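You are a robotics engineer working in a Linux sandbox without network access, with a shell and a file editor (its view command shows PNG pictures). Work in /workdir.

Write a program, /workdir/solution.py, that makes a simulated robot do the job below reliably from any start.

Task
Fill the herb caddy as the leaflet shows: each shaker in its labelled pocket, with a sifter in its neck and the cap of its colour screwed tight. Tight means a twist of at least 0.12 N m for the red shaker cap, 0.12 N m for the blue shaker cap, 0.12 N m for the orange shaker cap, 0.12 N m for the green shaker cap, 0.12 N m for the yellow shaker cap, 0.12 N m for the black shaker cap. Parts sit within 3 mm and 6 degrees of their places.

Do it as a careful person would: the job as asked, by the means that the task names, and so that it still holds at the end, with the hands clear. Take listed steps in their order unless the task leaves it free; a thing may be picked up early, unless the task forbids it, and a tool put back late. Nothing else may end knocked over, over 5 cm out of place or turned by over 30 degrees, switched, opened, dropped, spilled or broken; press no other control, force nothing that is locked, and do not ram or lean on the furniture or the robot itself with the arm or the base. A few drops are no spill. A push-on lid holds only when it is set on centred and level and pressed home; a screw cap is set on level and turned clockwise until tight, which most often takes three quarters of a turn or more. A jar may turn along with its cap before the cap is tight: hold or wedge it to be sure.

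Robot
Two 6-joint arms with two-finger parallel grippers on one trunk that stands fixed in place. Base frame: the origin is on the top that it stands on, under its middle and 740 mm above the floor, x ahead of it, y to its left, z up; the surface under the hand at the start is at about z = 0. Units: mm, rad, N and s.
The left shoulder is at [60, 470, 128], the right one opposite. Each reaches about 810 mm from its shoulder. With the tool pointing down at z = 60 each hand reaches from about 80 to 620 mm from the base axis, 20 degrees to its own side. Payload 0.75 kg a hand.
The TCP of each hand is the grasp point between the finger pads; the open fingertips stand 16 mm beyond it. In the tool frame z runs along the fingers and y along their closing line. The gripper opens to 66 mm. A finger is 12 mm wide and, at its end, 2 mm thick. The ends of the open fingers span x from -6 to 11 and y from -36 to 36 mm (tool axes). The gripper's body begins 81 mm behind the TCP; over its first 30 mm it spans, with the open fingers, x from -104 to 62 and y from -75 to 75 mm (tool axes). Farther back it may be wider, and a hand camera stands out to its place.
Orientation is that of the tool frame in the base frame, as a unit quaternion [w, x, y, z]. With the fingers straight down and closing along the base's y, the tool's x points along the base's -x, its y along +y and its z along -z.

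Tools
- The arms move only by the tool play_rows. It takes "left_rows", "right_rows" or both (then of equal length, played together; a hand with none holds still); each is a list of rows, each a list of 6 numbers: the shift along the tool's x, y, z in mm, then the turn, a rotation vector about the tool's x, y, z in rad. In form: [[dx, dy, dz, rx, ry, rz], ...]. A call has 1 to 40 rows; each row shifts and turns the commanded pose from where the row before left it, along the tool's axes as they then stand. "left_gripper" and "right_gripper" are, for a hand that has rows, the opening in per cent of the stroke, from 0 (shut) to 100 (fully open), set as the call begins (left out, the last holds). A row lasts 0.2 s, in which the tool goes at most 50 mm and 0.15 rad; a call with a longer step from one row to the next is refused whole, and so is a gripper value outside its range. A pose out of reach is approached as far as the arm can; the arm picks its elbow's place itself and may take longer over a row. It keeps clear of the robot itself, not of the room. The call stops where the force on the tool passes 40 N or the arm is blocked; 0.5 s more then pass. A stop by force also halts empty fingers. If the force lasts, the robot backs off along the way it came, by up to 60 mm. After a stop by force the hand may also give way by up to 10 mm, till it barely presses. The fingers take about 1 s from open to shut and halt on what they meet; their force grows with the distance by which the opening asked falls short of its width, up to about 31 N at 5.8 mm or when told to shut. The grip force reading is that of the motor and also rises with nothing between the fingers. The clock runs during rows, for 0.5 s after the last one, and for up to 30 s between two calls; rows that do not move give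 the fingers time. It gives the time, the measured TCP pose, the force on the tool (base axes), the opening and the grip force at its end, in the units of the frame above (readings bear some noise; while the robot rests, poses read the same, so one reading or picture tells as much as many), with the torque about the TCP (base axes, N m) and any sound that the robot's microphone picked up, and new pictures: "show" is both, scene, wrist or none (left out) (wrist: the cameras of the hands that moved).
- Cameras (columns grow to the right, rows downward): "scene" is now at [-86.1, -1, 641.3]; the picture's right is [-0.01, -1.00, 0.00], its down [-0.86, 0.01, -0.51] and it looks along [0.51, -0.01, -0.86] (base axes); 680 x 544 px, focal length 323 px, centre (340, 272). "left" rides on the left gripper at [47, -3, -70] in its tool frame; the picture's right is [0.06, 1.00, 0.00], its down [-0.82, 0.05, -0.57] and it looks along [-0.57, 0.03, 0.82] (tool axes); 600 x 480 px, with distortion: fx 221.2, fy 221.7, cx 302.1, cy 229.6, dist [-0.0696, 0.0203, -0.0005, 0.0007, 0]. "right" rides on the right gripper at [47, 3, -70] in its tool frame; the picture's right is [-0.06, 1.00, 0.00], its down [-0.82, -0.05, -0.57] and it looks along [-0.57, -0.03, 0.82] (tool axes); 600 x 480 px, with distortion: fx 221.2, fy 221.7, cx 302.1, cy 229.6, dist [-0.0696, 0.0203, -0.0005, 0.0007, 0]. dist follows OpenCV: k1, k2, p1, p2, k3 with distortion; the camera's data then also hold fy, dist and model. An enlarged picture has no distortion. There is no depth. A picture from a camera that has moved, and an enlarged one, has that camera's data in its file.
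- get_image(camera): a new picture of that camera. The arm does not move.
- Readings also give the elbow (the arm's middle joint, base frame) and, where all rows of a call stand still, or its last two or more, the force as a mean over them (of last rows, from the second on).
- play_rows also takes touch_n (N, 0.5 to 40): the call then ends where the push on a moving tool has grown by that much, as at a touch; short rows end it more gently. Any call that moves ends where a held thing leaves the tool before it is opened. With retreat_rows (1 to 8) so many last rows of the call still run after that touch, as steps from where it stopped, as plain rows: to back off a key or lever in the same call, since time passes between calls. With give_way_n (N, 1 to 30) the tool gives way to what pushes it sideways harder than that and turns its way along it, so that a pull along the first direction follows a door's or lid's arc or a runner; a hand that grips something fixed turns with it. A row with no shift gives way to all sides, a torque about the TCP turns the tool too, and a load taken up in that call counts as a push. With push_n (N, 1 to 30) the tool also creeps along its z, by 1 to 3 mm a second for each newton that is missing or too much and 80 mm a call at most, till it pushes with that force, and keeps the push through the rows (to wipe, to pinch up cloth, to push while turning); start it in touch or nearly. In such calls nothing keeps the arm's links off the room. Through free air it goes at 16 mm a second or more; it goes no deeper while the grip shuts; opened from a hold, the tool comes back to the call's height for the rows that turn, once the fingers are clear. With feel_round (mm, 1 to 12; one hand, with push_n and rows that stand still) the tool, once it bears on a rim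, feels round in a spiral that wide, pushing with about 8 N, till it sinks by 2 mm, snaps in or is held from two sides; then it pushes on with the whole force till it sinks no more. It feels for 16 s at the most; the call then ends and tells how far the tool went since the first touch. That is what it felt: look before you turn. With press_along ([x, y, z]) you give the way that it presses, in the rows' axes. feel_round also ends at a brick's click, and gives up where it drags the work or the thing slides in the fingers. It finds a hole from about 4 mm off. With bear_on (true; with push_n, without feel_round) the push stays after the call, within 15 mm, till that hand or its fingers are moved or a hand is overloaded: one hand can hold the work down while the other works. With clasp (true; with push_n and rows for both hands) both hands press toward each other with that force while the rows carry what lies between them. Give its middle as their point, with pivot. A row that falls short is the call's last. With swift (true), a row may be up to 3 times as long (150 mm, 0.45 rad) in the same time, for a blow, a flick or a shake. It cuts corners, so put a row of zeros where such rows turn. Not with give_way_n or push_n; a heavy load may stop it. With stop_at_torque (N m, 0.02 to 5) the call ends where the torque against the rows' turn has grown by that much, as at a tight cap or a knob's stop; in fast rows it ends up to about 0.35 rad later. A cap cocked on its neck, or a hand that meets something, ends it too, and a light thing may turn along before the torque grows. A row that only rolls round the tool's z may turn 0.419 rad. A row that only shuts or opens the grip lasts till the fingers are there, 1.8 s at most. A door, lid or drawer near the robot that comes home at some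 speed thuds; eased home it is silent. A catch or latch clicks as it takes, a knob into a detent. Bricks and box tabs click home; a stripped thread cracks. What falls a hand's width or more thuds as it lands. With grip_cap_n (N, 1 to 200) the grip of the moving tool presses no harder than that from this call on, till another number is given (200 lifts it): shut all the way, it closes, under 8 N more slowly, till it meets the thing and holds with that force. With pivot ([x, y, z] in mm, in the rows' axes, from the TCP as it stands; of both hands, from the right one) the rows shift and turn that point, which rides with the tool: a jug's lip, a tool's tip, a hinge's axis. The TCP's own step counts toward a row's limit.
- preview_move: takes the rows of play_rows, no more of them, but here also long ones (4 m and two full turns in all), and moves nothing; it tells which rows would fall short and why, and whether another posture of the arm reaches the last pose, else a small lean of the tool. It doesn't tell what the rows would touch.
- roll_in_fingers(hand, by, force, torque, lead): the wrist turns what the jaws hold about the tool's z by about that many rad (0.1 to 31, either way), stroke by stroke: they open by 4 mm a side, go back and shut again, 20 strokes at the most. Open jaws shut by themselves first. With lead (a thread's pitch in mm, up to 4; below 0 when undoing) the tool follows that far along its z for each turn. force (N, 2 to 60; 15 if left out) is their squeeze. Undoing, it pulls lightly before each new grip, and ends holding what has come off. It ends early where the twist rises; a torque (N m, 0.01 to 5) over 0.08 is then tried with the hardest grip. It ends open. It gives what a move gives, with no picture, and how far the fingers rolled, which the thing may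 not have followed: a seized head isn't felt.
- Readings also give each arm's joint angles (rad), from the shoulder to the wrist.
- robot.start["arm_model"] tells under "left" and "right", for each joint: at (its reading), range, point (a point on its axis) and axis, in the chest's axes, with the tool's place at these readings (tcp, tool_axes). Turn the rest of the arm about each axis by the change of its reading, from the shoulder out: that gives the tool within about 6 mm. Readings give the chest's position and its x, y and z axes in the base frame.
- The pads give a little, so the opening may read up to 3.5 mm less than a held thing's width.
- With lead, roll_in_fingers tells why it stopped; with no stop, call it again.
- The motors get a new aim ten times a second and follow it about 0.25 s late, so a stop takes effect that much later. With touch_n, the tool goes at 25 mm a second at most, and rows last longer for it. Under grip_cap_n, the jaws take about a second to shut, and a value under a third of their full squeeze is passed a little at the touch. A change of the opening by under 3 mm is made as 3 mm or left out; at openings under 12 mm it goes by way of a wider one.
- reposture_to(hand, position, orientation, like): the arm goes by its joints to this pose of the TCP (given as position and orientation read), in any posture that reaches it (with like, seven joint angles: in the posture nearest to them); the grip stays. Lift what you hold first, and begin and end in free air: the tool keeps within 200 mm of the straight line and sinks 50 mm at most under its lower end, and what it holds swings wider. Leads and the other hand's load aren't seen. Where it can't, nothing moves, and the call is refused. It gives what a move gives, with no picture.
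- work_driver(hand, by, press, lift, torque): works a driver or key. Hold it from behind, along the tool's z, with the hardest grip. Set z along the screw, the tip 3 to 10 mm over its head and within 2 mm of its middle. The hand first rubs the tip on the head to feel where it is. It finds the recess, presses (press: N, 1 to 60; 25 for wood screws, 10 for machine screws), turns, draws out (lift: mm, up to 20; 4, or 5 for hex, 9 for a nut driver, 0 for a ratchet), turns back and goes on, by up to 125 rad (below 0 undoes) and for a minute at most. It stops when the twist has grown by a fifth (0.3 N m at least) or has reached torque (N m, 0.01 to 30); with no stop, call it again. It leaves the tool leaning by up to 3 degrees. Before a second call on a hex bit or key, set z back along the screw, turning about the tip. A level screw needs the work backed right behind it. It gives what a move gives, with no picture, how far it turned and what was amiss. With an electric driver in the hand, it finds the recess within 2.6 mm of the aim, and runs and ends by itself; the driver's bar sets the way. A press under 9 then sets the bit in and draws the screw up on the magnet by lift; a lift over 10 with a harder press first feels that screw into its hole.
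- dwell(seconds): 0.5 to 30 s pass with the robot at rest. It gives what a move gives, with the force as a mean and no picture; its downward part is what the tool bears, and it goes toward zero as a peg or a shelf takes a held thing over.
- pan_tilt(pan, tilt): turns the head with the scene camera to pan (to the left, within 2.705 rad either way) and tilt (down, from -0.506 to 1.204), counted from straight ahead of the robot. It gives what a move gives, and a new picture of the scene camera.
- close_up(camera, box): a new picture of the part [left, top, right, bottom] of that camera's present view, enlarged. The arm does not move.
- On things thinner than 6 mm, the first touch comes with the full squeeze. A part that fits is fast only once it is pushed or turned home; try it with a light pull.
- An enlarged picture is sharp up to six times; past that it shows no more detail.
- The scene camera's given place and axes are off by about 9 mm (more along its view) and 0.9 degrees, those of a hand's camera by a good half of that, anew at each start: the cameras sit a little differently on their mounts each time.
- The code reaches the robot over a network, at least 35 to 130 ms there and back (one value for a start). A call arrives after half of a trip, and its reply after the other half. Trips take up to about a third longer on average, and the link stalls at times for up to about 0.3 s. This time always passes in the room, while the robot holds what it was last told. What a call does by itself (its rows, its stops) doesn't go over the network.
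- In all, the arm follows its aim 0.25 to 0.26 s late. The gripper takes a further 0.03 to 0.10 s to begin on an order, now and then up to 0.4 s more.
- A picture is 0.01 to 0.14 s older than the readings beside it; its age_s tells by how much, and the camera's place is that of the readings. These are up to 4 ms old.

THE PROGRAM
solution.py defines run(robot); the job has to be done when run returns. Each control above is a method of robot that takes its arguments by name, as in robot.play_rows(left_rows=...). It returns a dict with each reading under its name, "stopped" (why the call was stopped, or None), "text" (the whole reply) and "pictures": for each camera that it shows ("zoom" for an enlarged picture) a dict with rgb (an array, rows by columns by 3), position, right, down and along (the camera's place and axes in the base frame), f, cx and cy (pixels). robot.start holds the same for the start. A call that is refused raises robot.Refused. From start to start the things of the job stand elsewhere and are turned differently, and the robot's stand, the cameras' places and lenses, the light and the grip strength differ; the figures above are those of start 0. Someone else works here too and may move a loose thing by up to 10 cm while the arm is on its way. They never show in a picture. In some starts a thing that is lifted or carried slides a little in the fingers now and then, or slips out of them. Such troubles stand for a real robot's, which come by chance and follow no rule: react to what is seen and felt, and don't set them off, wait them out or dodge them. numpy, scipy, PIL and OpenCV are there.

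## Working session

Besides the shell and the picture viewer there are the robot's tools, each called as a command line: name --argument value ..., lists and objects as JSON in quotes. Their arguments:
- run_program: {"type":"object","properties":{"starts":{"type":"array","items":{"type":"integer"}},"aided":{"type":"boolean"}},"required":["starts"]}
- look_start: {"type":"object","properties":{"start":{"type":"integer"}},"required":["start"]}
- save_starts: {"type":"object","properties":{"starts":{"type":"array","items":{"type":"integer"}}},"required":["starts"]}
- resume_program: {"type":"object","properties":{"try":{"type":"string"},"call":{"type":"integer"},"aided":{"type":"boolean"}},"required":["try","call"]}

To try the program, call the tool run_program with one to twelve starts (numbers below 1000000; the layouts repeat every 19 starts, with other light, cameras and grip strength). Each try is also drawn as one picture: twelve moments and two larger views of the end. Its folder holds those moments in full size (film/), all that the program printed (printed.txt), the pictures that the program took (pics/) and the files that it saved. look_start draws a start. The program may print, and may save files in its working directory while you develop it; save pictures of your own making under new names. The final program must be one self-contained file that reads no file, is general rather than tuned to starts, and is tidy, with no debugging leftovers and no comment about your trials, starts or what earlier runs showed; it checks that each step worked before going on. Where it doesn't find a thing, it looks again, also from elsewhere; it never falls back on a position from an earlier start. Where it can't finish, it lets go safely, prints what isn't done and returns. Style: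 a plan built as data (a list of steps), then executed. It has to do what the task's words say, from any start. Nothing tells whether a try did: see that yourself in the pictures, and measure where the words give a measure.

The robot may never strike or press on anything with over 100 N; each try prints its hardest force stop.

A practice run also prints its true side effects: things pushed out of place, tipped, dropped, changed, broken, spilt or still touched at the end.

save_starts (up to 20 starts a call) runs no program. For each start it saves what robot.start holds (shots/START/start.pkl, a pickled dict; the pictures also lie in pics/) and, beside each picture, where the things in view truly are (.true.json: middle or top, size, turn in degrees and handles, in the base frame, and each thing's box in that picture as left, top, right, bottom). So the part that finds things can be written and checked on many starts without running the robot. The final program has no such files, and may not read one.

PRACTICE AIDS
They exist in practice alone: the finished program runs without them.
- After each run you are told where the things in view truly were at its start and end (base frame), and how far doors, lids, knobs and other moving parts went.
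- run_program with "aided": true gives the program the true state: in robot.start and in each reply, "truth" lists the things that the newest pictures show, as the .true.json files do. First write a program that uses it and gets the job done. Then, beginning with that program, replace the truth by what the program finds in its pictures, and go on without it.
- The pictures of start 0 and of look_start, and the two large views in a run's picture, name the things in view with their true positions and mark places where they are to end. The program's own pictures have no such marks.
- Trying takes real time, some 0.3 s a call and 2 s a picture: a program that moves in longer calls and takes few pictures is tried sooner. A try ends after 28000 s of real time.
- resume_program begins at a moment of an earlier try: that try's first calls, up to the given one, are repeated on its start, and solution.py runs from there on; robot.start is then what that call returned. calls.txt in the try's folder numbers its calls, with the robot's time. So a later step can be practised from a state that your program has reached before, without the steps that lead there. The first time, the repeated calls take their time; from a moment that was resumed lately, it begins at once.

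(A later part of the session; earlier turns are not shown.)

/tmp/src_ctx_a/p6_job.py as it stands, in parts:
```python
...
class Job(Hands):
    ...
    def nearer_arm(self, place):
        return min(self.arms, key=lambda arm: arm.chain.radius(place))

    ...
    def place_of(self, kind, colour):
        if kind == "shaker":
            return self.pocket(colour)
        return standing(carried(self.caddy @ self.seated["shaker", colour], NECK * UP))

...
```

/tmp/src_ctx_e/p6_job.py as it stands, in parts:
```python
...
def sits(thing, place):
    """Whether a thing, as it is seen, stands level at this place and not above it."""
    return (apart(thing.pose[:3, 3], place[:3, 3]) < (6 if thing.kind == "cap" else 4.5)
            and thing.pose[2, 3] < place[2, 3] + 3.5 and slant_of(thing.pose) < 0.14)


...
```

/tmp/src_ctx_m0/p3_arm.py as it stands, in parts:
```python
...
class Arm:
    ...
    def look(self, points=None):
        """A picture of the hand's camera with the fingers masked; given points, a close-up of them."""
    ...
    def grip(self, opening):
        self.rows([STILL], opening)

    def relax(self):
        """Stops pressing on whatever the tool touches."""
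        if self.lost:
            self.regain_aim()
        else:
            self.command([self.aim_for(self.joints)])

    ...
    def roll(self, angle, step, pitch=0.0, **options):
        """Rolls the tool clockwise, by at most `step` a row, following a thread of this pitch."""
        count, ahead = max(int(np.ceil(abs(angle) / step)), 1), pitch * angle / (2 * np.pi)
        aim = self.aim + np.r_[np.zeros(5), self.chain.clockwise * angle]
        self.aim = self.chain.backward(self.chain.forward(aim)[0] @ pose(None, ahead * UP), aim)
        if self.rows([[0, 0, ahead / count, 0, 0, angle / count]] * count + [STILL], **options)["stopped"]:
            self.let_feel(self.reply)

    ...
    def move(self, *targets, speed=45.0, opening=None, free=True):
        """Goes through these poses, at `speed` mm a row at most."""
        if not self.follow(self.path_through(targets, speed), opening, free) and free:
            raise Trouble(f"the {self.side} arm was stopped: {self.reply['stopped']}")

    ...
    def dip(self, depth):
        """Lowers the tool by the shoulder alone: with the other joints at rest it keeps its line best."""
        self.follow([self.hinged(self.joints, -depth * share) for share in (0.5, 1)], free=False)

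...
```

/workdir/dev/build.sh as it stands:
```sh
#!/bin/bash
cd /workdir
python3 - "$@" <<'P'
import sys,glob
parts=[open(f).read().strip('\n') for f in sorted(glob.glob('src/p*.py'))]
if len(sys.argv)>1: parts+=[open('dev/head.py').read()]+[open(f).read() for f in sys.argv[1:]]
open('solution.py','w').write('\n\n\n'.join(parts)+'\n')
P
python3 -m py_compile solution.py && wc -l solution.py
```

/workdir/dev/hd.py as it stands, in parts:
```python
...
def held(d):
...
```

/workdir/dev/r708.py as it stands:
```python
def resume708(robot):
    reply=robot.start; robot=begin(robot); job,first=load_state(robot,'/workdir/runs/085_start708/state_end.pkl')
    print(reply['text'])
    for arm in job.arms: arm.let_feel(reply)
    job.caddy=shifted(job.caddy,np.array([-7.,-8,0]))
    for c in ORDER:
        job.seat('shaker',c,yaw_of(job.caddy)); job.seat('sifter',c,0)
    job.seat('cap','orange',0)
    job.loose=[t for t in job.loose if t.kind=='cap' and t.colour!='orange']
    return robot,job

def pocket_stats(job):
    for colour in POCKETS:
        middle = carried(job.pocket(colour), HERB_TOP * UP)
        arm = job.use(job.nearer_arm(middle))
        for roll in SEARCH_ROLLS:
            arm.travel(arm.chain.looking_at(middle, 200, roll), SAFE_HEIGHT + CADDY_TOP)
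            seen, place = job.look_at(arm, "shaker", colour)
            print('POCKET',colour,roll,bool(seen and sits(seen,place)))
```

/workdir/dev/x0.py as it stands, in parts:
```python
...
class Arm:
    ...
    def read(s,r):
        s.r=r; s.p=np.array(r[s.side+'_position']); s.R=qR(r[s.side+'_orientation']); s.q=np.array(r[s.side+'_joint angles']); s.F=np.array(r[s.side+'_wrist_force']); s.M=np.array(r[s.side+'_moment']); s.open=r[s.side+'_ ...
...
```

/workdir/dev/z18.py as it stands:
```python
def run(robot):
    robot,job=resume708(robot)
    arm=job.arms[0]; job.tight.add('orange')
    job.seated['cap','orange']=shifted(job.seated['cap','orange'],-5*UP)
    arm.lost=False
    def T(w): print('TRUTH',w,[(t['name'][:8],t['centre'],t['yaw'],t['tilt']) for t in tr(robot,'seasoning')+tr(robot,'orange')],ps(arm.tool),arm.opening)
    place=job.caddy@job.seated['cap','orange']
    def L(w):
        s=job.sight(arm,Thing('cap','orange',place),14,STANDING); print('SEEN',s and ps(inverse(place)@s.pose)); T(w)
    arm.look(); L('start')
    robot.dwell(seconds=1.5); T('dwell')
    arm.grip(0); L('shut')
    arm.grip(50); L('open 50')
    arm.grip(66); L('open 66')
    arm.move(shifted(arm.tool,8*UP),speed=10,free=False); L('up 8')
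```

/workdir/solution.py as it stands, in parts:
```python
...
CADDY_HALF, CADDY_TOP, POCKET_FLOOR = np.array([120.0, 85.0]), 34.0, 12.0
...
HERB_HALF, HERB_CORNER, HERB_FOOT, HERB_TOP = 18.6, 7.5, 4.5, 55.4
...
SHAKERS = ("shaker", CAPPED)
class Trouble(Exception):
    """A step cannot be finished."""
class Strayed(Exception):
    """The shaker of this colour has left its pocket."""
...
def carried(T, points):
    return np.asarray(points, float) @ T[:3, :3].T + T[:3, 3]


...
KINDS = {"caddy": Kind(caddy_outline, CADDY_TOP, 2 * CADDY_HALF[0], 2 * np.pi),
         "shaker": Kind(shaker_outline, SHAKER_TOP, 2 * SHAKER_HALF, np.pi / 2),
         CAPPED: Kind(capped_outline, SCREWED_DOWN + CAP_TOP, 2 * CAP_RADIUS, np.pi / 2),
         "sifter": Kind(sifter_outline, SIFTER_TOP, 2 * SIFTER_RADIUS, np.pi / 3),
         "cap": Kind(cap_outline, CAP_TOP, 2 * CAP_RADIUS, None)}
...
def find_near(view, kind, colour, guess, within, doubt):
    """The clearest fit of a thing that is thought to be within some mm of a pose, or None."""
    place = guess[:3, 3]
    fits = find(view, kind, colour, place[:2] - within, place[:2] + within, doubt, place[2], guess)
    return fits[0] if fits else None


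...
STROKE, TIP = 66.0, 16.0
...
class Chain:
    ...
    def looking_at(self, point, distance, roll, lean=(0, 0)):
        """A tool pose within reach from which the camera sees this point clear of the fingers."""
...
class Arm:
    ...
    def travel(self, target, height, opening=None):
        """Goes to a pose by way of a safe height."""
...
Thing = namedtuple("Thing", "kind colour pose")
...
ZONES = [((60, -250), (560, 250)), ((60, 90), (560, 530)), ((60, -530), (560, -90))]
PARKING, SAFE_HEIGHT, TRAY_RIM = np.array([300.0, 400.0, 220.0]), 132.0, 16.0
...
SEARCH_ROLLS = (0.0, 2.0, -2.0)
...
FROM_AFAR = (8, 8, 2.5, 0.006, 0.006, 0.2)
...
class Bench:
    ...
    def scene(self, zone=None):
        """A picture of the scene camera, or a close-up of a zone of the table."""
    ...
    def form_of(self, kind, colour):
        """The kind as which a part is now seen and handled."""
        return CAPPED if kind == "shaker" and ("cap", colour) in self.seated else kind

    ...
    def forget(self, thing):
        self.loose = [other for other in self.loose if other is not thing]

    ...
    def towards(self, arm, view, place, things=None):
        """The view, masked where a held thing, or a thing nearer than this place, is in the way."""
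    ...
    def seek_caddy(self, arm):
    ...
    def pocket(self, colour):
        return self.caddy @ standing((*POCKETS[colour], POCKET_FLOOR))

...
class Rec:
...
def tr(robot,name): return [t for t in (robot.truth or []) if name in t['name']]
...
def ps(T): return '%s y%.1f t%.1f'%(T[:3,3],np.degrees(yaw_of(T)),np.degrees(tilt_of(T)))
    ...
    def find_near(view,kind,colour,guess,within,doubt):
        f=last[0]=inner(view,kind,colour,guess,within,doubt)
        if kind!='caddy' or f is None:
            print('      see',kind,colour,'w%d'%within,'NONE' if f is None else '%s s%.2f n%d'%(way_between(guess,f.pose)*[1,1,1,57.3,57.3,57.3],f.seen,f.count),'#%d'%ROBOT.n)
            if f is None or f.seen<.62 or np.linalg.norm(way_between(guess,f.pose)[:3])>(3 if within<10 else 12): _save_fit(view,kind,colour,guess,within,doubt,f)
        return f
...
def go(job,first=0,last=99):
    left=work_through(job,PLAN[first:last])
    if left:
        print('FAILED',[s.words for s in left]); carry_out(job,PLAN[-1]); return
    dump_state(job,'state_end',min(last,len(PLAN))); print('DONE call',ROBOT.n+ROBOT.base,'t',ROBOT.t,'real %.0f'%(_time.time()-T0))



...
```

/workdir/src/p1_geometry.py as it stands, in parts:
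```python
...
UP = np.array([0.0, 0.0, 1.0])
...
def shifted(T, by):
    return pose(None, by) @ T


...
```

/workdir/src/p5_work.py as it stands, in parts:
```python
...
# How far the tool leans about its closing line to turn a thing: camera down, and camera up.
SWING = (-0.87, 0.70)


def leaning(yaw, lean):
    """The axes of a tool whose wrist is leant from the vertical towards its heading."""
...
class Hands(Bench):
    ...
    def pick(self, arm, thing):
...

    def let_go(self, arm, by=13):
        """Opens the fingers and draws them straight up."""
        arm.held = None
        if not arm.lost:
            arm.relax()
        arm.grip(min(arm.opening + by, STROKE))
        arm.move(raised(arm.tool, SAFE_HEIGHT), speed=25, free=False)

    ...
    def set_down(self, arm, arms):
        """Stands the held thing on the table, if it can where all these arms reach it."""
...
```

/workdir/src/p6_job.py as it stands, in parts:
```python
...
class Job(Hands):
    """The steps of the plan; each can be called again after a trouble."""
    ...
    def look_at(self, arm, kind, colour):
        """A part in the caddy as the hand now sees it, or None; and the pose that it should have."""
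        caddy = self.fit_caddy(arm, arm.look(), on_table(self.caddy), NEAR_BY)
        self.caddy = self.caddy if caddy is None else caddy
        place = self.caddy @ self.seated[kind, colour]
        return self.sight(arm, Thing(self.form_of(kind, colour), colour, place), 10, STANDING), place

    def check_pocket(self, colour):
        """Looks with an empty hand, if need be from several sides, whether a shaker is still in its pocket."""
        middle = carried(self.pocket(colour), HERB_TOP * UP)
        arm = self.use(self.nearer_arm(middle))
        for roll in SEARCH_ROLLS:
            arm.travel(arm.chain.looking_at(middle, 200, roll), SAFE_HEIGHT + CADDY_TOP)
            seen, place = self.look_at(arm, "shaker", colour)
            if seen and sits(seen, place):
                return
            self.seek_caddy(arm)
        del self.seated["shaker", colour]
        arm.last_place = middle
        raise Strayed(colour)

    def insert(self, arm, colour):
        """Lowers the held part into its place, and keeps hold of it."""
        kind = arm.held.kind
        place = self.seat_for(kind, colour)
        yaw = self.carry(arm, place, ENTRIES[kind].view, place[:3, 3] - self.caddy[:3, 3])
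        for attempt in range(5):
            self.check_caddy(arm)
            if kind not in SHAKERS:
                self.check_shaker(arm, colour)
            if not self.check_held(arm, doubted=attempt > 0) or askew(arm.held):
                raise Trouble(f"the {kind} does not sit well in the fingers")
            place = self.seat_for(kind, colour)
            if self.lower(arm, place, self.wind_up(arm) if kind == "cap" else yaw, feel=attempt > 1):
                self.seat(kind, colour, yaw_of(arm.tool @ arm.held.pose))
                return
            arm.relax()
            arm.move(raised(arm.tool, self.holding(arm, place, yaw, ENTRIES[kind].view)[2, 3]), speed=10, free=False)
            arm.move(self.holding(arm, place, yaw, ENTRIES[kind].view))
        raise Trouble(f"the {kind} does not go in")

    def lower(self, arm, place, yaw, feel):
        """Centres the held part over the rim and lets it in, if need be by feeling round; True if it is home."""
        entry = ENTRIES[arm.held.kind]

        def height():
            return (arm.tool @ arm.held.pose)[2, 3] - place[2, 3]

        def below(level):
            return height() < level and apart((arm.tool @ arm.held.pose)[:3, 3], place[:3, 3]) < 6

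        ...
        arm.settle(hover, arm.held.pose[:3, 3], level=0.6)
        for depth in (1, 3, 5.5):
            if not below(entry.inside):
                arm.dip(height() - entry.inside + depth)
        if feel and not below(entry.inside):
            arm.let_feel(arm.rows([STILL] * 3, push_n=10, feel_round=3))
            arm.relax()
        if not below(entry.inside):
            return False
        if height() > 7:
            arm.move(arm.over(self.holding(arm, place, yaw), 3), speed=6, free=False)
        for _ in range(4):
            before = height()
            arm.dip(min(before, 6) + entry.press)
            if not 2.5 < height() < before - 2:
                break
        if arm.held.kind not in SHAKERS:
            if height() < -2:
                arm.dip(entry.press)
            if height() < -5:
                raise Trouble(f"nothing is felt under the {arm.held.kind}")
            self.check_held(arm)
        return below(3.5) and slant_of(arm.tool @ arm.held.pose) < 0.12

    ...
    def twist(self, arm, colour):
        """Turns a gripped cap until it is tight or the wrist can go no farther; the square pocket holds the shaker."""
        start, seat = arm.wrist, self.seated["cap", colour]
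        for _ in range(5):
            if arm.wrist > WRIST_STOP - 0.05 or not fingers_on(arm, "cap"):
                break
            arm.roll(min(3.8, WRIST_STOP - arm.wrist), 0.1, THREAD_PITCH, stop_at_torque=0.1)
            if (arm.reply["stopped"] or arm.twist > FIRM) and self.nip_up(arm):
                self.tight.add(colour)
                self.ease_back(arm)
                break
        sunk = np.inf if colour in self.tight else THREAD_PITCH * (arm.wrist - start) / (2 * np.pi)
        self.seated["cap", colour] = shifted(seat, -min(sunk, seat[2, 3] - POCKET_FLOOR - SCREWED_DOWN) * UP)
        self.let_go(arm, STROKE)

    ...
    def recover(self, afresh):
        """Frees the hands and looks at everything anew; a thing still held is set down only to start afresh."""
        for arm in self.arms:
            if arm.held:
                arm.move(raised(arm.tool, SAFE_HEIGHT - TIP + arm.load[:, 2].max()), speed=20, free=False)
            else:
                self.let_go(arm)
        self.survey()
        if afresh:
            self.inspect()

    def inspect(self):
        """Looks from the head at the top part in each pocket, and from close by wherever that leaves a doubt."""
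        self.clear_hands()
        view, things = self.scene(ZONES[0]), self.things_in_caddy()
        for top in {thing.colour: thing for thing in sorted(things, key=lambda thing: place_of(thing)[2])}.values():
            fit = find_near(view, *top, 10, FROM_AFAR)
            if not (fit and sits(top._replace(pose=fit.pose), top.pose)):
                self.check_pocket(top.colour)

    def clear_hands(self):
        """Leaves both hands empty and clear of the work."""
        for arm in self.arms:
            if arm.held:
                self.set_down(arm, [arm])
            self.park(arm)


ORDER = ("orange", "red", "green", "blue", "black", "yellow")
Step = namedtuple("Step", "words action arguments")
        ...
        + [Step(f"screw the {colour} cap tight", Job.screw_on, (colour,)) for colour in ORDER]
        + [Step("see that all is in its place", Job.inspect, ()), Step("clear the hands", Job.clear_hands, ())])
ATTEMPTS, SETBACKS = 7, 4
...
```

View /tmp/v708b.png

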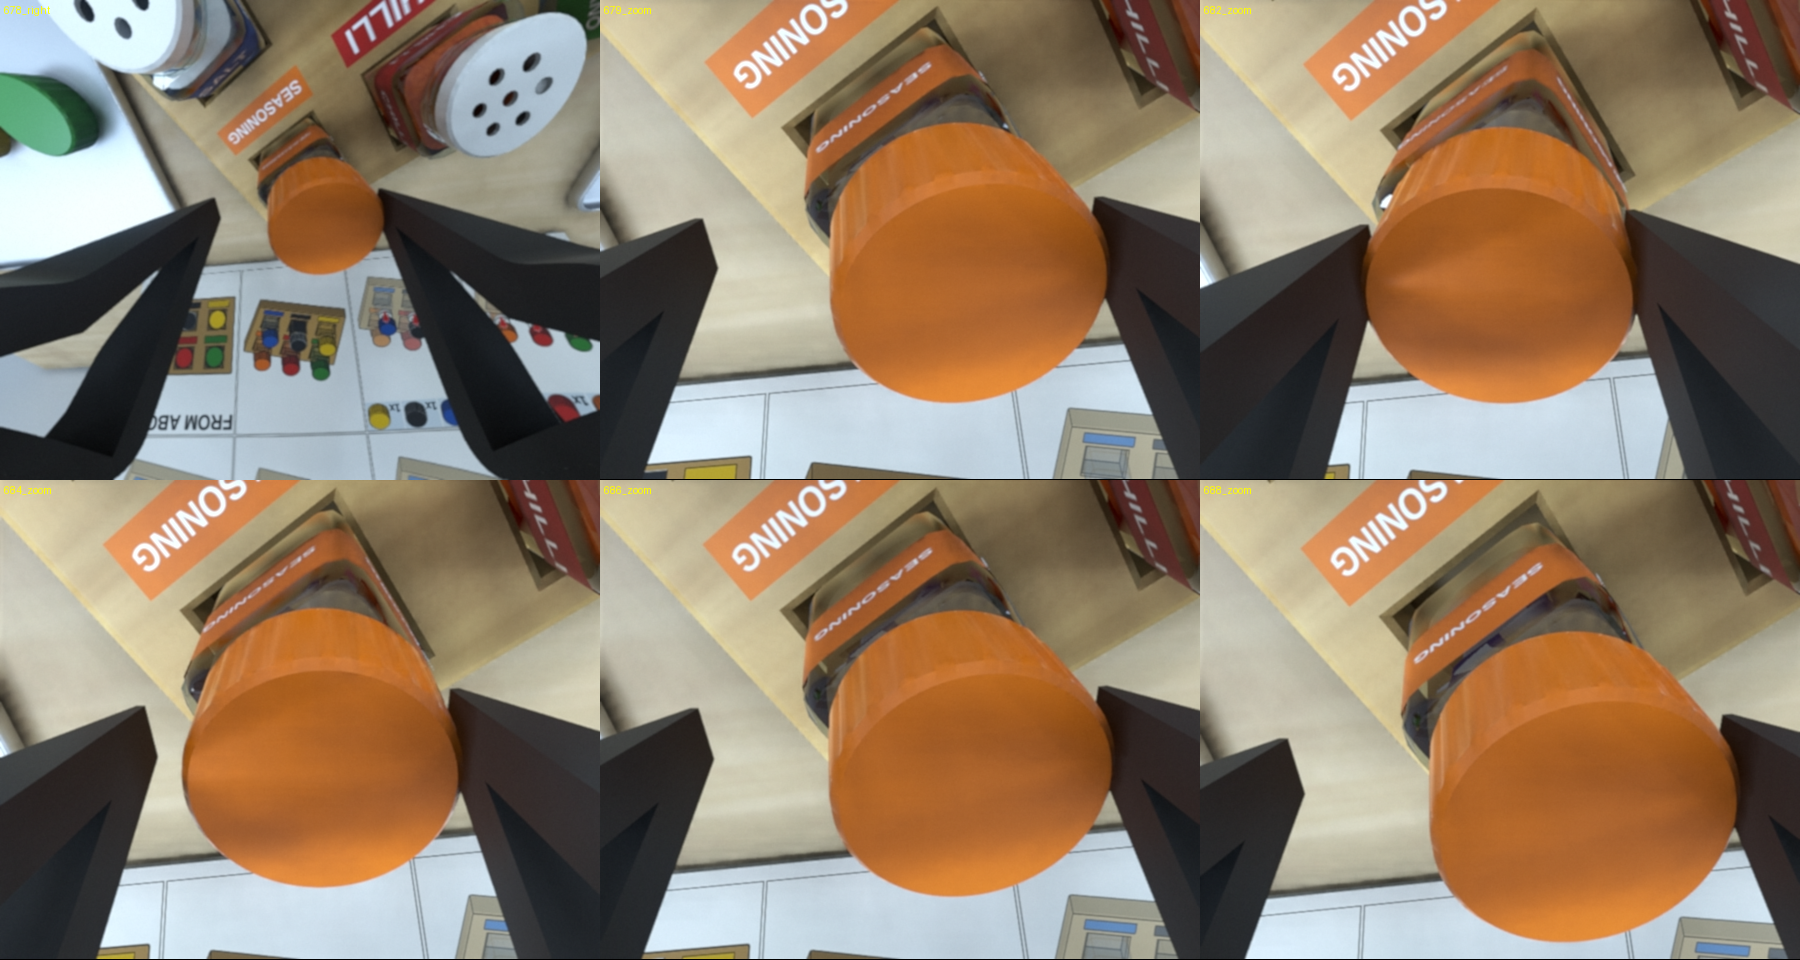

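```bash
cd /workdir && python3 - <<'E'
s=open('dev/z18.py').read()
s=s[:s.index("    arm.look(); L")]
open('dev/z18.py','w').write(s+'''    arm.grip(0); T('shut')
    arm.dip(5); T('dip'); arm.relax(); T('relax')
    arm.grip(50); T('open 50')
    for k in range(5):
        arm.roll(0.06,0.06); T('roll %d twist %.2f'%(k,arm.twist))
    arm.grip(66); L('open 66')
    arm.move(shifted(arm.tool,8*UP),speed=10,free=False); L('up 8')
''')
E
dev/build.sh dev/r708.py dev/z18.py
```

```text
2520 solution.py
```

resume_program --try "runs/084_start708" --call 623 --aided true

```text
start 708: the program ran to its end; ended at 878 s after 13 calls; force stops 0; side effects: none; picture: runs/089_start708/film.png
truly, at the start (base frame, mm): bamboo herb caddy middle [301.0, 33.0, 17.0], turned -64.0 degrees; garlic shaker middle [394.0, 394.0, 41.0], turned -94.0 degrees; white sifter middle [248.0, 391.0, 11.0], turned -89.0 degrees; oregano shaker middle [396.0, 322.0, 41.0], turned -85.0 degrees; white sifter middle [250.0, 319.0, 11.0], turned -89.0 degrees; salt shaker middle [397.0, 250.0, 41.0], turned -81.0 degrees; white sifter middle [251.0, 247.0, 11.0], turned -89.0 degrees; chilli shaker middle [394.0, -178.0, 41.0], turned -95.0 degrees; white sifter middle [248.0, -178.0, 11.0], turned -90.0 degrees; pepper shaker middle [394.0, -250.0, 41.0], turned -86.0 degrees; white sifter middle [180.0, -339.0, 9.0], turned -90.0 degrees; seasoning shaker middle [394.0, -322.0, 41.0], turned -82.0 degrees; white sifter middle [254.0, -285.0, 11.0], turned 100.0 degrees; red shaker cap middle [321.0, 392.0, 15.0], turned -89.0 degrees; blue shaker cap middle [323.0, 320.0, 15.0], turned -89.0 degrees; orange shaker cap middle [324.0, 248.0, 15.0], turned -89.0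 degrees
truly, at the end (base frame, mm): bamboo herb caddy middle [294.0, 25.0, 17.0], turned -63.0 degrees; garlic shaker middle [231.0, 79.0, 49.0], turned -153.0 degrees; white sifter middle [232.0, 78.0, 87.0], turned 119.0 degrees; oregano shaker middle [303.0, 116.0, 49.0], turned -63.0 degrees; white sifter middle [303.0, 115.0, 87.0], turned 29.0 degrees; salt shaker middle [301.0, -57.0, 49.0], turned -63.0 degrees; white sifter middle [339.0, 48.0, 87.0], turned -15.0 degrees; chilli shaker middle [338.0, 48.0, 49.0], turned -62.0 degrees; pepper shaker middle [266.0, 11.0, 49.0], turned 27.0 degrees; white sifter middle [266.0, 10.0, 87.0], turned 14.0 degrees; seasoning shaker middle [373.0, -19.0, 49.0], turned -153.0 degrees; white sifter middle [300.0, -57.0, 87.0], turned 0.0 degrees; red shaker cap middle [321.0, 392.0, 15.0], turned -89.0 degrees; blue shaker cap middle [323.0, 320.0, 15.0], turned -89.0 degrees; orange shaker cap middle [373.0, -19.0, 86.0], turned 137.0 degrees; green shaker cap middle [322.0, -179.0, 15.0], turned -89.0 degrees
```

```bash
cd /workdir; sed -n '20,$p' runs/089_start708/out.txt | cut -c1-200; grep -v keys runs/089_start708/moves.txt
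```

```text
head pan, tilt: [0.08, 1.133]
TRUTH shut [('seasonin', [374.0, -20.0, 53.0], -153.0, 2), ('orange s', [375.0, -21.0, 90.0], 137.0, 2)] [365.7 -20.8 104.8] y-4.0 t0.5 42.6
    dip ('5.0', '[-0.3 -0.1 -3.1]', [2.5, 2.6, 2.1]) #1-2
TRUTH dip [('seasonin', [374.0, -20.0, 50.0], -153.0, 2), ('orange s', [375.0, -21.0, 87.0], 137.0, 2)] [365.4 -20.9 101.7] y-4.1 t0.5 42.6
TRUTH relax [('seasonin', [374.0, -20.0, 51.0], -153.0, 2), ('orange s', [374.0, -21.0, 87.0], 137.0, 2)] [365.1 -21.1 102.4] y-4.1 t0.6 42.6
TRUTH open 50 [('seasonin', [373.0, -19.0, 49.0], -153.0, 0), ('orange s', [373.0, -19.0, 86.0], 137.0, 0)] [365.4 -20.4 100.4] y-4.0 t0.3 50.6
TRUTH roll 0 twist -0.00 [('seasonin', [373.0, -19.0, 49.0], -153.0, 0), ('orange s', [373.0, -19.0, 86.0], 137.0, 0)] [365.4 -20.2 103.7] y-7.5 t0.3 50.6
TRUTH roll 1 twist 0.01 [('seasonin', [373.0, -19.0, 49.0], -153.0, 0), ('orange s', [373.0, -19.0, 86.0], 137.0, 0)] [365.8 -20.  103.8] y-10.8 t0.2 50.6
TRUTH roll 2 twist 0.04 [('seasonin', [373.0, -19.0, 49.0], -153.0, 0), ('orange s', [373.0, -19.0, 86.0], 137.0, 0)] [365.6 -19.8 103.8] y-14.3 t0.2 50.6
TRUTH roll 3 twist 0.01 [('seasonin', [373.0, -19.0, 49.0], -153.0, 0), ('orange s', [373.0, -19.0, 86.0], 137.0, 0)] [365.3 -19.6 103.8] y-17.4 t0.2 50.6
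TRUTH roll 4 twist 0.01 [('seasonin', [373.0, -19.0, 49.0], -153.0, 0), ('orange s', [373.0, -19.0, 86.0], 137.0, 0)] [365.2 -19.5 104. ] y-20.6 t0.2 50.6
      see cap orange w14 [-0.9  1.9  0.5 -0.  -0.1  7.2] s0.82 n83 #11
SEEN [-0.9  1.9  0.5] y7.2 t0.1
TRUTH open 66 [('seasonin', [373.0, -19.0, 49.0], -153.0, 0), ('orange s', [373.0, -19.0, 86.0], 137.0, 0)] [365.  -19.3 104.2] y-20.9 t0.3 65.4
      see cap orange w14 [-0.7  1.8  0.5 -0.1 -0.1 -7.8] s0.91 n92 #13
SEEN [-0.7  1.8  0.5] y-7.8 t0.1
TRUTH up 8 [('seasonin', [373.0, -19.0, 49.0], -153.0, 0), ('orange s', [373.0, -19.0, 86.0], 137.0, 0)] [365.5 -18.3 112.4] y-21.0 t0.3 65.4
1 867.5 play right 1 {'right_gripper': 0.0} [374.9, -24.2, 106.7] q7 0.97 F [-6.3, -8.3, -0.6] Mz 0.04 op 42.6 21.7  
2 868.7 play right 3 {} [374.7, -24.2, 103.5] q7 0.97 F [2.5, 2.6, 2.1] Mz 0.01 op 42.6 22.4  
3 869.7 play right 2 {} [374.4, -24.4, 104.3] q7 0.97 F [-3.7, -8.0, -0.1] Mz 0.0 op 42.6 21.5  
4 870.6 play right 1 {'right_gripper': 75.75757575757575} [374.7, -23.6, 102.2] q7 0.97 F [8.1, 12.2, 1.9] Mz 0.03 op 50.6 0.0  
5 871.6 play right 2 {} [374.6, -23.6, 105.5] q7 1.03 F [-4.7, -6.7, -3.1] Mz 0.0 op 50.6 0.0  
6 872.6 play right 2 {} [375.1, -23.3, 105.6] q7 1.087 F [3.7, 5.3, -0.2] Mz 0.01 op 50.6 0.0  
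7 873.6 play right 2 {} [374.9, -23.1, 105.6] q7 1.148 F [4.0, 5.0, -0.3] Mz 0.04 op 50.6 0.0  
8 874.6 play right 2 {} [374.5, -22.9, 105.6] q7 1.204 F [0.8, 1.1, -1.5] Mz 0.01 op 50.6 0.0  
9 875.6 play right 2 {} [374.4, -22.7, 105.8] q7 1.26 F [-1.6, -1.5, -1.7] Mz 0.01 op 50.6 0.0  
10 876.6 play right 1 {'right_gripper': 100.0} [374.3, -22.6, 106.0] q7 1.264 F [-2.2, -2.2, -1.9] Mz 0.03 op 65.4 0.1  
12 878.0 play right 3 {} [374.7, -21.6, 114.2] q7 1.267 F [0.8, 0.3, 0.7] Mz 0.02 op 65.4 0.0  
```

```bash
cd /workdir && python3 - <<'E'
s=open('dev/z18.py').read()
s=s[:s.index("    arm.grip(0); T")]
open('dev/z18.py','w').write(s+'''    arm.grip(50); T('to 50')
    arm.grip(66); T('open 66')
    for k in range(4):
        arm.grip(50); T('to 50')
        arm.roll(0.08,0.08); T('roll %d twist %.2f'%(k,arm.twist))
        arm.grip(66); T('open 66')
''')
E
dev/build.sh dev/r708.py dev/z18.py
```

```text
2519 solution.py
```

resume_program --try "runs/084_start708" --call 623 --aided true

```text
start 708: the program ran to its end; ended at 880 s after 14 calls; force stops 0; side effects: none; picture: runs/090_start708/film.png
truly, at the start (base frame, mm): bamboo herb caddy middle [301.0, 33.0, 17.0], turned -64.0 degrees; garlic shaker middle [394.0, 394.0, 41.0], turned -94.0 degrees; white sifter middle [248.0, 391.0, 11.0], turned -89.0 degrees; oregano shaker middle [396.0, 322.0, 41.0], turned -85.0 degrees; white sifter middle [250.0, 319.0, 11.0], turned -89.0 degrees; salt shaker middle [397.0, 250.0, 41.0], turned -81.0 degrees; white sifter middle [251.0, 247.0, 11.0], turned -89.0 degrees; chilli shaker middle [394.0, -178.0, 41.0], turned -95.0 degrees; white sifter middle [248.0, -178.0, 11.0], turned -90.0 degrees; pepper shaker middle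 [394.0, -250.0, 41.0], turned -86.0 degrees; white sifter middle [180.0, -339.0, 9.0], turned -90.0 degrees; seasoning shaker middle [394.0, -322.0, 41.0], turned -82.0 degrees; white sifter middle [254.0, -285.0, 11.0], turned 100.0 degrees; red shaker cap middle [321.0, 392.0, 15.0], turned -89.0 degrees; blue shaker cap middle [323.0, 320.0, 15.0], turned -89.0 degrees; orange shaker cap middle [324.0, 248.0, 15.0], turned -89.0 degrees
truly, at the end (base frame, mm): bamboo herb caddy middle [294.0, 25.0, 17.0], turned -63.0 degrees; garlic shaker middle [231.0, 79.0, 49.0], turned -153.0 degrees; white sifter middle [232.0, 78.0, 87.0], turned 119.0 degrees; oregano shaker middle [303.0, 116.0, 49.0], turned -63.0 degrees; white sifter middle [303.0, 115.0, 87.0], turned 29.0 degrees; salt shaker middle [301.0, -57.0, 49.0], turned -63.0 degrees; white sifter middle [339.0, 48.0, 87.0], turned -15.0 degrees; chilli shaker middle [338.0, 48.0, 49.0], turned -62.0 degrees; pepper shaker middle [266.0, 11.0, 49.0], turned 27.0 degrees; white sifter middle [266.0, 10.0, 87.0], turned 14.0 degrees; seasoning shaker middle [373.0, -19.0, 49.0], turned -153.0 degrees; white sifter middle [300.0, -57.0, 87.0], turned 0.0 degrees; red shaker cap middle [321.0, 392.0, 15.0], turned -89.0 degrees; blue shaker cap middle [323.0, 320.0, 15.0], turned -89.0 degrees; orange shaker cap middle [373.0, -19.0, 86.0], turned 137.0 degrees; green shaker cap middle [322.0, -179.0, 15.0], turned -89.0 degrees
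```

```bash
cd /workdir; sed -n '20,$p' runs/090_start708/out.txt | cut -c1-200; grep -v keys runs/090_start708/moves.txt
```

```text
head pan, tilt: [0.08, 1.133]
TRUTH to 50 [('seasonin', [374.0, -18.0, 54.0], -153.0, 2), ('orange s', [375.0, -18.0, 91.0], 137.0, 2)] [365.6 -21.  104.3] y-4.1 t0.5 49.8
TRUTH open 66 [('seasonin', [374.0, -16.0, 57.0], -153.0, 7), ('orange s', [376.0, -11.0, 94.0], 137.0, 7)] [365.7 -20.8 105.2] y-4.0 t0.5 65.8
TRUTH to 50 [('seasonin', [374.0, -18.0, 55.0], -153.0, 2), ('orange s', [376.0, -18.0, 92.0], 137.0, 2)] [366.3 -20.7 105.3] y-4.1 t0.4 49.6
TRUTH roll 0 twist 0.02 [('seasonin', [373.0, -19.0, 49.0], -153.0, 0), ('orange s', [373.0, -19.0, 86.0], 137.0, 0)] [366.2 -20.3 105.3] y-8.2 t0.3 49.8
TRUTH open 66 [('seasonin', [373.0, -19.0, 49.0], -153.0, 0), ('orange s', [373.0, -19.0, 86.0], 137.0, 0)] [366.2 -20.  105.2] y-8.5 t0.2 65.8
TRUTH to 50 [('seasonin', [373.0, -19.0, 49.0], -153.0, 0), ('orange s', [373.0, -19.0, 86.0], 137.0, 0)] [365.9 -19.5 105.1] y-8.4 t0.1 49.8
TRUTH roll 1 twist 0.01 [('seasonin', [373.0, -19.0, 49.0], -153.0, 0), ('orange s', [373.0, -19.0, 86.0], 137.0, 0)] [365.8 -19.3 105.1] y-13.0 t0.0 49.8
TRUTH open 66 [('seasonin', [373.0, -19.0, 49.0], -153.0, 0), ('orange s', [373.0, -19.0, 86.0], 137.0, 0)] [365.8 -19.3 105.2] y-13.0 t0.1 65.8
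TRUTH to 50 [('seasonin', [373.0, -19.0, 49.0], -153.0, 0), ('orange s', [373.0, -19.0, 86.0], 137.0, 0)] [365.8 -19.7 105.3] y-13.0 t0.1 49.8
TRUTH roll 2 twist 0.03 [('seasonin', [373.0, -19.0, 49.0], -153.0, 0), ('orange s', [373.0, -19.0, 86.0], 137.0, 0)] [365.7 -19.3 104.6] y-17.7 t0.0 49.8
TRUTH open 66 [('seasonin', [373.0, -19.0, 49.0], -153.0, 0), ('orange s', [373.0, -19.0, 86.0], 137.0, 0)] [365.5 -19.9 105.1] y-17.7 t0.2 65.8
TRUTH to 50 [('seasonin', [373.0, -19.0, 49.0], -153.0, 0), ('orange s', [373.0, -19.0, 86.0], 137.0, 0)] [365.4 -19.7 105.1] y-17.7 t0.2 49.8
TRUTH roll 3 twist 0.01 [('seasonin', [373.0, -19.0, 49.0], -153.0, 0), ('orange s', [373.0, -19.0, 86.0], 137.0, 0)] [365.6 -19.3 105.1] y-22.1 t0.0 49.8
TRUTH open 66 [('seasonin', [373.0, -19.0, 49.0], -153.0, 0), ('orange s', [373.0, -19.0, 86.0], 137.0, 0)] [365.5 -19.4 105.2] y-22.1 t0.1 65.8
1 866.8 play right 1 {'right_gripper': 75.75757575757575} [374.8, -24.4, 106.0] q7 0.97 F [-6.1, -10.1, -6.4] Mz -0.01 op 49.8 0.1  
2 867.8 play right 1 {'right_gripper': 100.0} [374.8, -24.3, 107.1] q7 0.97 F [-6.5, -10.1, -4.3] Mz 0.02 op 65.8 0.0  
3 868.8 play right 1 {'right_gripper': 75.75757575757575} [375.7, -23.9, 107.1] q7 0.97 F [-1.8, -1.6, -1.4] Mz 0.02 op 49.6 0.1  
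4 869.8 play right 2 {} [375.5, -23.6, 107.1] q7 1.042 F [4.1, 6.7, 1.9] Mz 0.02 op 49.8 0.2  
5 870.7 play right 1 {'right_gripper': 100.0} [375.4, -23.4, 107.0] q7 1.047 F [5.7, 7.0, 1.8] Mz 0.02 op 65.8 0.0  
6 871.9 play right 1 {'right_gripper': 75.75757575757575} [374.9, -23.0, 106.9] q7 1.047 F [4.3, 6.5, 0.8] Mz -0.01 op 49.8 0.0  
7 872.9 play right 2 {} [375.0, -22.6, 106.9] q7 1.127 F [5.4, 7.4, 2.6] Mz 0.01 op 49.8 0.0  
8 873.9 play right 1 {'right_gripper': 100.0} [374.9, -22.8, 107.0] q7 1.127 F [-0.8, -1.3, -1.8] Mz -0.02 op 65.8 0.3  
9 874.9 play right 1 {'right_gripper': 75.75757575757575} [374.9, -23.1, 107.1] q7 1.127 F [-0.8, -0.6, -0.6] Mz 0.01 op 49.8 0.2  
10 875.9 play right 2 {} [374.9, -22.7, 106.5] q7 1.208 F [-0.4, -0.5, -1.0] Mz 0.03 op 49.8 0.0  
11 876.9 play right 1 {'right_gripper': 100.0} [374.6, -23.3, 107.0] q7 1.208 F [-4.7, -5.3, -2.0] Mz 0.03 op 65.8 0.0  
12 878.0 play right 1 {'right_gripper': 75.75757575757575} [374.6, -23.1, 107.0] q7 1.208 F [5.2, 6.8, 2.3] Mz -0.01 op 49.8 0.0  
13 879.0 play right 2 {} [374.7, -22.7, 107.0] q7 1.286 F [6.1, 7.7, 3.1] Mz 0.01 op 49.8 0.1  
14 880.2 play right 1 {'right_gripper': 100.0} [374.6, -22.8, 107.1] q7 1.286 F [0.1, -1.5, -0.9] Mz 0.01 op 65.8 0.0  
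```

```bash
cd /workdir && grep "gripper': 0.0" runs/087_start708/moves.txt | cut -c1-170; grep -n "gather\|real" runs/087_start708/out.txt | cut -c1-80 | head -20
```

```text
60 1026.7 play right 1 {'right_gripper': 0.0} [372.0, -31.9, 69.2] q7 -0.403 F [2.7, 3.8, -1.2] Mz 0.03 op 54.1 22.0  
85 1142.7 play right 1 {'right_gripper': 0.0} [371.6, -33.3, 70.2] q7 -0.386 F [4.9, 6.5, 0.2] Mz 0.0 op 54.1 21.7  
108 1250.5 play right 1 {'right_gripper': 0.0} [375.7, -18.2, 92.5] q7 2.749 F [-1.8, -3.5, 0.1] Mz 0.03 op 0.0 17.1 stopped in row 1 (right hand): the held thing left th
134 1373.3 play right 1 {'right_gripper': 0.0} [363.4, -22.1, 99.9] q7 -0.391 F [2.0, 2.8, 4.2] Mz 0.02 op 0.0 17.0 stopped in row 1 (right hand): the held thing left the
160 1497.7 play right 1 {'right_gripper': 0.0} [369.0, -28.8, 75.7] q7 2.808 F [-2.6, -4.0, 3.3] Mz -0.04 op 46.4 21.3  
191 1620.2 play right 1 {'right_gripper': 0.0} [367.8, -22.7, 72.6] q7 -0.36 F [0.5, 1.5, -2.3] Mz -0.01 op 43.7 21.5  
207 1645.2 play right 1 {'right_gripper': 0.0} [76.1, -182.7, 34.6] q7 -2.606 F [-0.6, -1.1, 4.2] Mz 0.0 op 41.6 22.0  
223 1669.8 play right 1 {'right_gripper': 0.0} [73.6, -186.6, 79.8] q7 -0.098 F [-0.8, -0.1, 7.2] Mz 0.03 op 42.2 21.7  
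24:STEP 16 screw the orange cap tight call 65 t 867.0 real 103
28:    gather ([], []) #21-21
38:STEP 4 stand the orange shaker in its pocket call 109 t 926.1 real 164
39:    gather ([('capped shaker', 'orange')], [('capped shaker', 'orange', '[359
49:    gather ([('capped shaker', 'orange')], [('capped shaker', 'orange', '[358
60:    gather ([('capped shaker', 'orange')], [('capped shaker', 'orange', '[358
77:    gather ([('capped shaker', 'orange'), ('cap', 'black')], [('cap', 'black'
96:    gather ([('capped shaker', 'orange'), ('cap', 'black')], [('cap', 'black'
114:    gather ([('capped shaker', 'orange'), ('cap', 'black')], [('cap', 'black
156:STEP 10 put a sifter in the orange shaker call 306 t 1691.6 real 1635
157:STEP 16 screw the orange cap tight call 306 t 1691.6 real 1635
160:DONE call 310 t 1696.1 real 1639
161:STEP 22 see that all is in its place call 310 t 1696.1 real 1639
169:STEP 23 clear the hands call 317 t 1707.3 real 1649
170:DONE call 319 t 1712.5 real 1652
```

View /workdir/runs/087_start708/film.png

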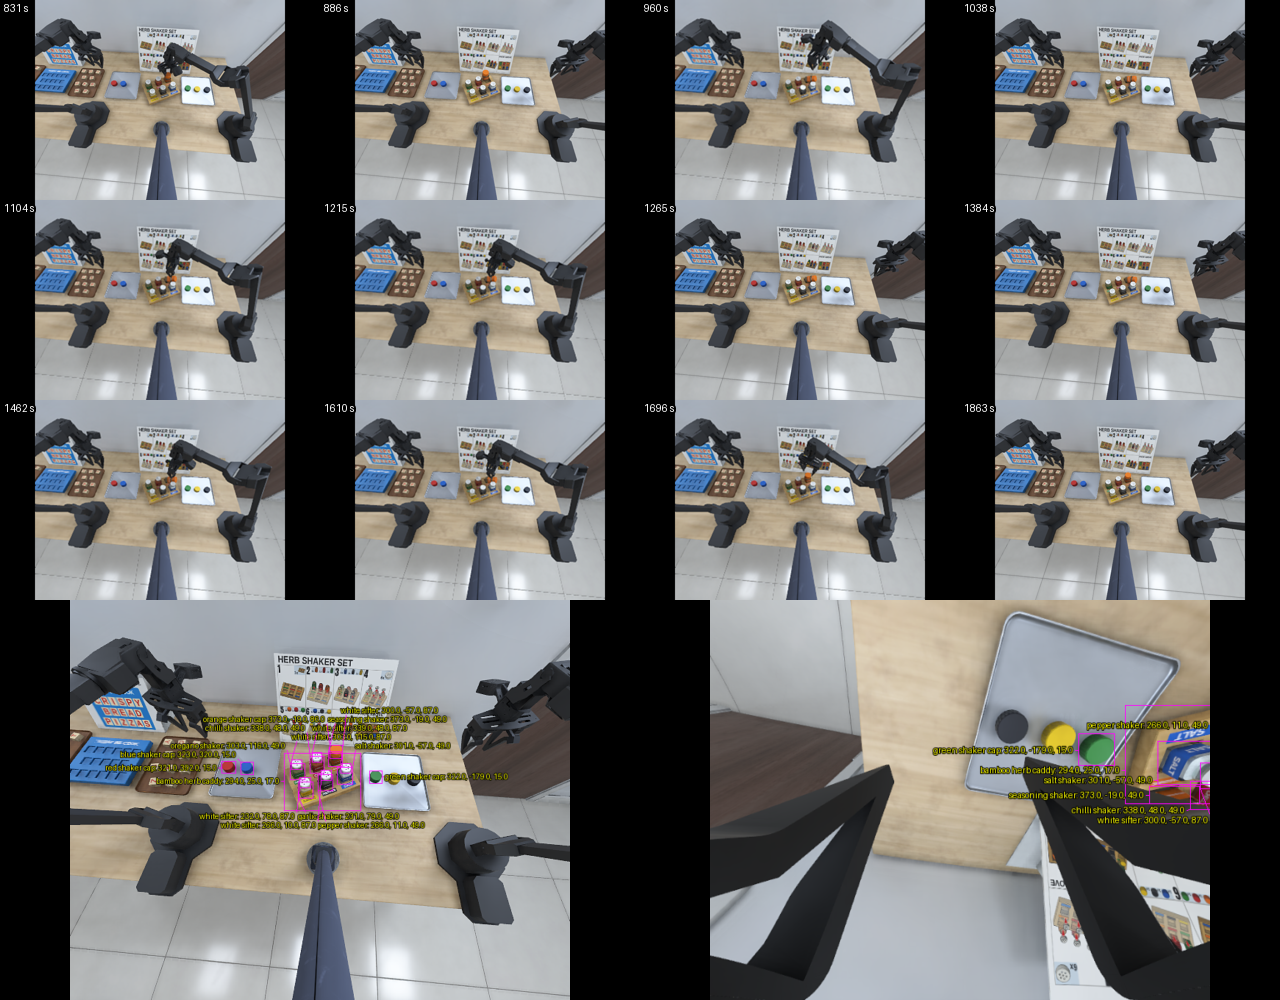

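```bash
cd /workdir && python3 - <<'E'
def sub(f,pairs):
    p=f; s=open(p).read()
    for a,b in pairs:
        assert s.count(a)==1,(f,a,s.count(a))
        s=s.replace(a,b)
    open(p,'w').write(s)
s=open('src/p6_job.py').read()
a=s.index('    def check_pocket'); b=s.index('    def insert(')
s=s[:a]+'''    def check_pocket(self, colour):
        """Looks whether a shaker is still in its pocket: from the head and, in doubt, by hand from several sides."""
        self.clear_hands()
        shaker = Thing(self.form_of("shaker", colour), colour, self.caddy @ self.seated["shaker", colour])
        arm = self.nearer_arm(place_of(shaker))
        fit = find_near(self.towards(arm, self.scene(ZONES[0]), place_of(shaker)), *shaker, 10, FROM_AFAR)
        if fit and sits(shaker._replace(pose=fit.pose), shaker.pose):
            return
        for roll in SEARCH_ROLLS:
            arm.last_place = carried(self.pocket(colour), HERB_TOP * UP)
            arm.travel(arm.chain.looking_at(arm.last_place, 200, roll), SAFE_HEIGHT + CADDY_TOP)
            seen, place = self.look_at(arm, "shaker", colour)
            if seen and sits(seen, place):
                return
            self.seek_caddy(arm)
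        del self.seated["shaker", colour]
        raise Strayed(colour)

'''+s[b:]
a=s.index('    def inspect('); b=s.index('    def clear_hands(')
s=s[:a]+s[b:]
open('src/p6_job.py','w').write(s)
sub('src/p6_job.py',[
('''        if afresh:
            self.inspect()
''','''        if afresh:
            self.clear_hands()
'''),
('''                raise Trouble(f"nothing is felt under the {arm.held.kind}")
''','''                return False
'''),
('''        raise Trouble(f"the {kind} does not go in")''','''        if kind not in SHAKERS:
            self.check_pocket(colour)
        raise Trouble(f"the {kind} does not go in")'''),
('''        + [Step("see that all is in its place", Job.inspect, ()), Step("clear the hands", Job.clear_hands, ())])''',
'''        + [Step(f"see that the {colour} shaker is in its place", Job.check_pocket, (colour,)) for colour in ORDER]
        + [Step("clear the hands", Job.clear_hands, ())])'''),
('self.let_go(arm, STROKE)','self.let_go(arm, wiping=True)'),
('''if need be by feeling round; True if it is home."""''','''if need be by feeling round; True if it rests there."""'''),
])
sub('src/p5_work.py',[
('''    def let_go(self, arm, by=13):
        """Opens the fingers and draws them straight up."""
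''','''    def let_go(self, arm, wiping=False):
        """Opens the fingers and draws them straight up; wiping, they first roll a little, so that no cap clings."""
'''),
('''        arm.grip(min(arm.opening + by, STROKE))
''','''        if wiping:
            arm.grip(KINDS["cap"].width + 7)
            arm.roll(WIPE if arm.wrist < FULL_ROLL - WIPE else -WIPE, WIPE / 2)
        arm.grip(STROKE if wiping else min(arm.opening + 13, STROKE))
'''),
('''SWING = (-0.87, 0.70)
''','''SWING = (-0.87, 0.70)
# How far the loosened fingers roll round a cap that they have turned.
WIPE = 0.16
'''),
])
E
grep -n "let_go(" src/*.py | grep -v "let_go(arm)"; dev/build.sh && awk 'length>120' solution.py
cat > dev/z19.py <<'E'
def run(robot):
    robot,job=resume708(robot)
    arm=job.arms[0]; job.tight.add('orange')
    job.seated['cap','orange']=shifted(job.seated['cap','orange'],-5*UP)
    arm.lost=False
    def T(w): print('TRUTH',w,[(t['name'][:8],t['centre'],t['yaw'],t['tilt']) for t in tr(robot,'seasoning')+tr(robot,'orange')],ps(arm.tool),arm.opening)
    global FULL_ROLL
    FULL_ROLL=0; job.let_go(arm,wiping=True); FULL_ROLL=2.8
    arm.look(); T('after wiping back')
    go(job,16,17)
    # a shaker with its sifter is taken out unknown to the plan
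    c='red'; keep=dict(job.seated); a=job.nearer_arm(job.pocket(c)[:3,3])
    thing=Thing('shaker',c,job.caddy@job.seated.pop(('shaker',c)))
    job.pick(a,thing); t=job.set_down(a,[a]); job.forget(t); job.seated=keep
    go(job,17,18)
    go(job,22,29)
E
dev/build.sh dev/r708.py dev/z19.py
```

```text
src/p5_work.py:286:    def let_go(self, arm, wiping=False):
src/p6_job.py:300:        self.let_go(arm, wiping=True)
2362 solution.py
2523 solution.py
```

resume_program --try "runs/084_start708" --call 623 --aided true

```text
start 708: the program crashed; ended at 2944 s after 594 calls; force stops 0; side effects: none; picture: runs/091_start708/film.png
truly, at the start (base frame, mm): bamboo herb caddy middle [301.0, 33.0, 17.0], turned -64.0 degrees; garlic shaker middle [394.0, 394.0, 41.0], turned -94.0 degrees; white sifter middle [248.0, 391.0, 11.0], turned -89.0 degrees; oregano shaker middle [396.0, 322.0, 41.0], turned -85.0 degrees; white sifter middle [250.0, 319.0, 11.0], turned -89.0 degrees; salt shaker middle [397.0, 250.0, 41.0], turned -81.0 degrees; white sifter middle [251.0, 247.0, 11.0], turned -89.0 degrees; chilli shaker middle [394.0, -178.0, 41.0], turned -95.0 degrees; white sifter middle [248.0, -178.0, 11.0], turned -90.0 degrees; pepper shaker middle [394.0, -250.0, 41.0], turned -86.0 degrees; white sifter middle [180.0, -339.0, 9.0], turned -90.0 degrees; seasoning shaker middle [394.0, -322.0, 41.0], turned -82.0 degrees; white sifter middle [254.0, -285.0, 11.0], turned 100.0 degrees; red shaker cap middle [321.0, 392.0, 15.0], turned -89.0 degrees; blue shaker cap middle [323.0, 320.0, 15.0], turned -89.0 degrees; orange shaker cap middle [324.0, 248.0, 15.0], turned -89.0 degrees
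truly, at the end (base frame, mm): bamboo herb caddy middle [294.0, 25.0, 17.0], turned -63.0 degrees; garlic shaker middle [231.0, 79.0, 49.0], turned -153.0 degrees; white sifter middle [232.0, 78.0, 87.0], turned 119.0 degrees; oregano shaker middle [303.0, 116.0, 49.0], turned -63.0 degrees; white sifter middle [303.0, 115.0, 87.0], turned 29.0 degrees; salt shaker middle [301.0, -57.0, 49.0], turned -63.0 degrees; white sifter middle [108.0, 143.0, 75.0], turned -43.0 degrees; chilli shaker middle [107.0, 144.0, 37.0], turned -90.0 degrees; pepper shaker middle [266.0, 11.0, 49.0], turned 27.0 degrees; white sifter middle [266.0, 10.0, 87.0], turned 14.0 degrees; seasoning shaker middle [373.0, -19.0, 49.0], turned -153.0 degrees; white sifter middle [300.0, -57.0, 87.0], turned 0.0 degrees; red shaker cap middle [339.0, 48.0, 39.0], turned 31.0 degrees; blue shaker cap middle [323.0, 320.0, 15.0], turned -89.0 degrees; orange shaker cap middle [373.0, -19.0, 86.0], turned 137.0 degrees; green shaker cap middle [322.0, -179.0, 15.0], turned -89.0 degrees
Traceback (most recent call last):
  File "solution.py", line 2522, in run
    go(job,22,29)
    ~~^^^^^^^^^^^
  File "solution.py", line 2478, in go
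    left=work_through(job,PLAN[first:last])
  File "solution.py", line 2346, in work_through
    while steps and carry_out(job, steps[0]):
                    ~~~~~~~~~^^^^^^^^^^^^^^^
  File "solution.py", line 2474, in carry_out
    ok=_carry_out(job,step)
  File "solution.py", line 2335, in carry_out
    step.action(job, *step.arguments)
    ~~~~~~~~~~~^^^^^^^^^^^^^^^^^^^^^^
  File "solution.py", line 2110, in check_pocket
    shaker = Thing(self.form_of("shaker", colour), colour, self.caddy @ self.seated["shaker", colour])
                                                                        ~~~~~~~~~~~^^^^^^^^^^^^^^^^^^
KeyError: ('shaker', 'red')
```

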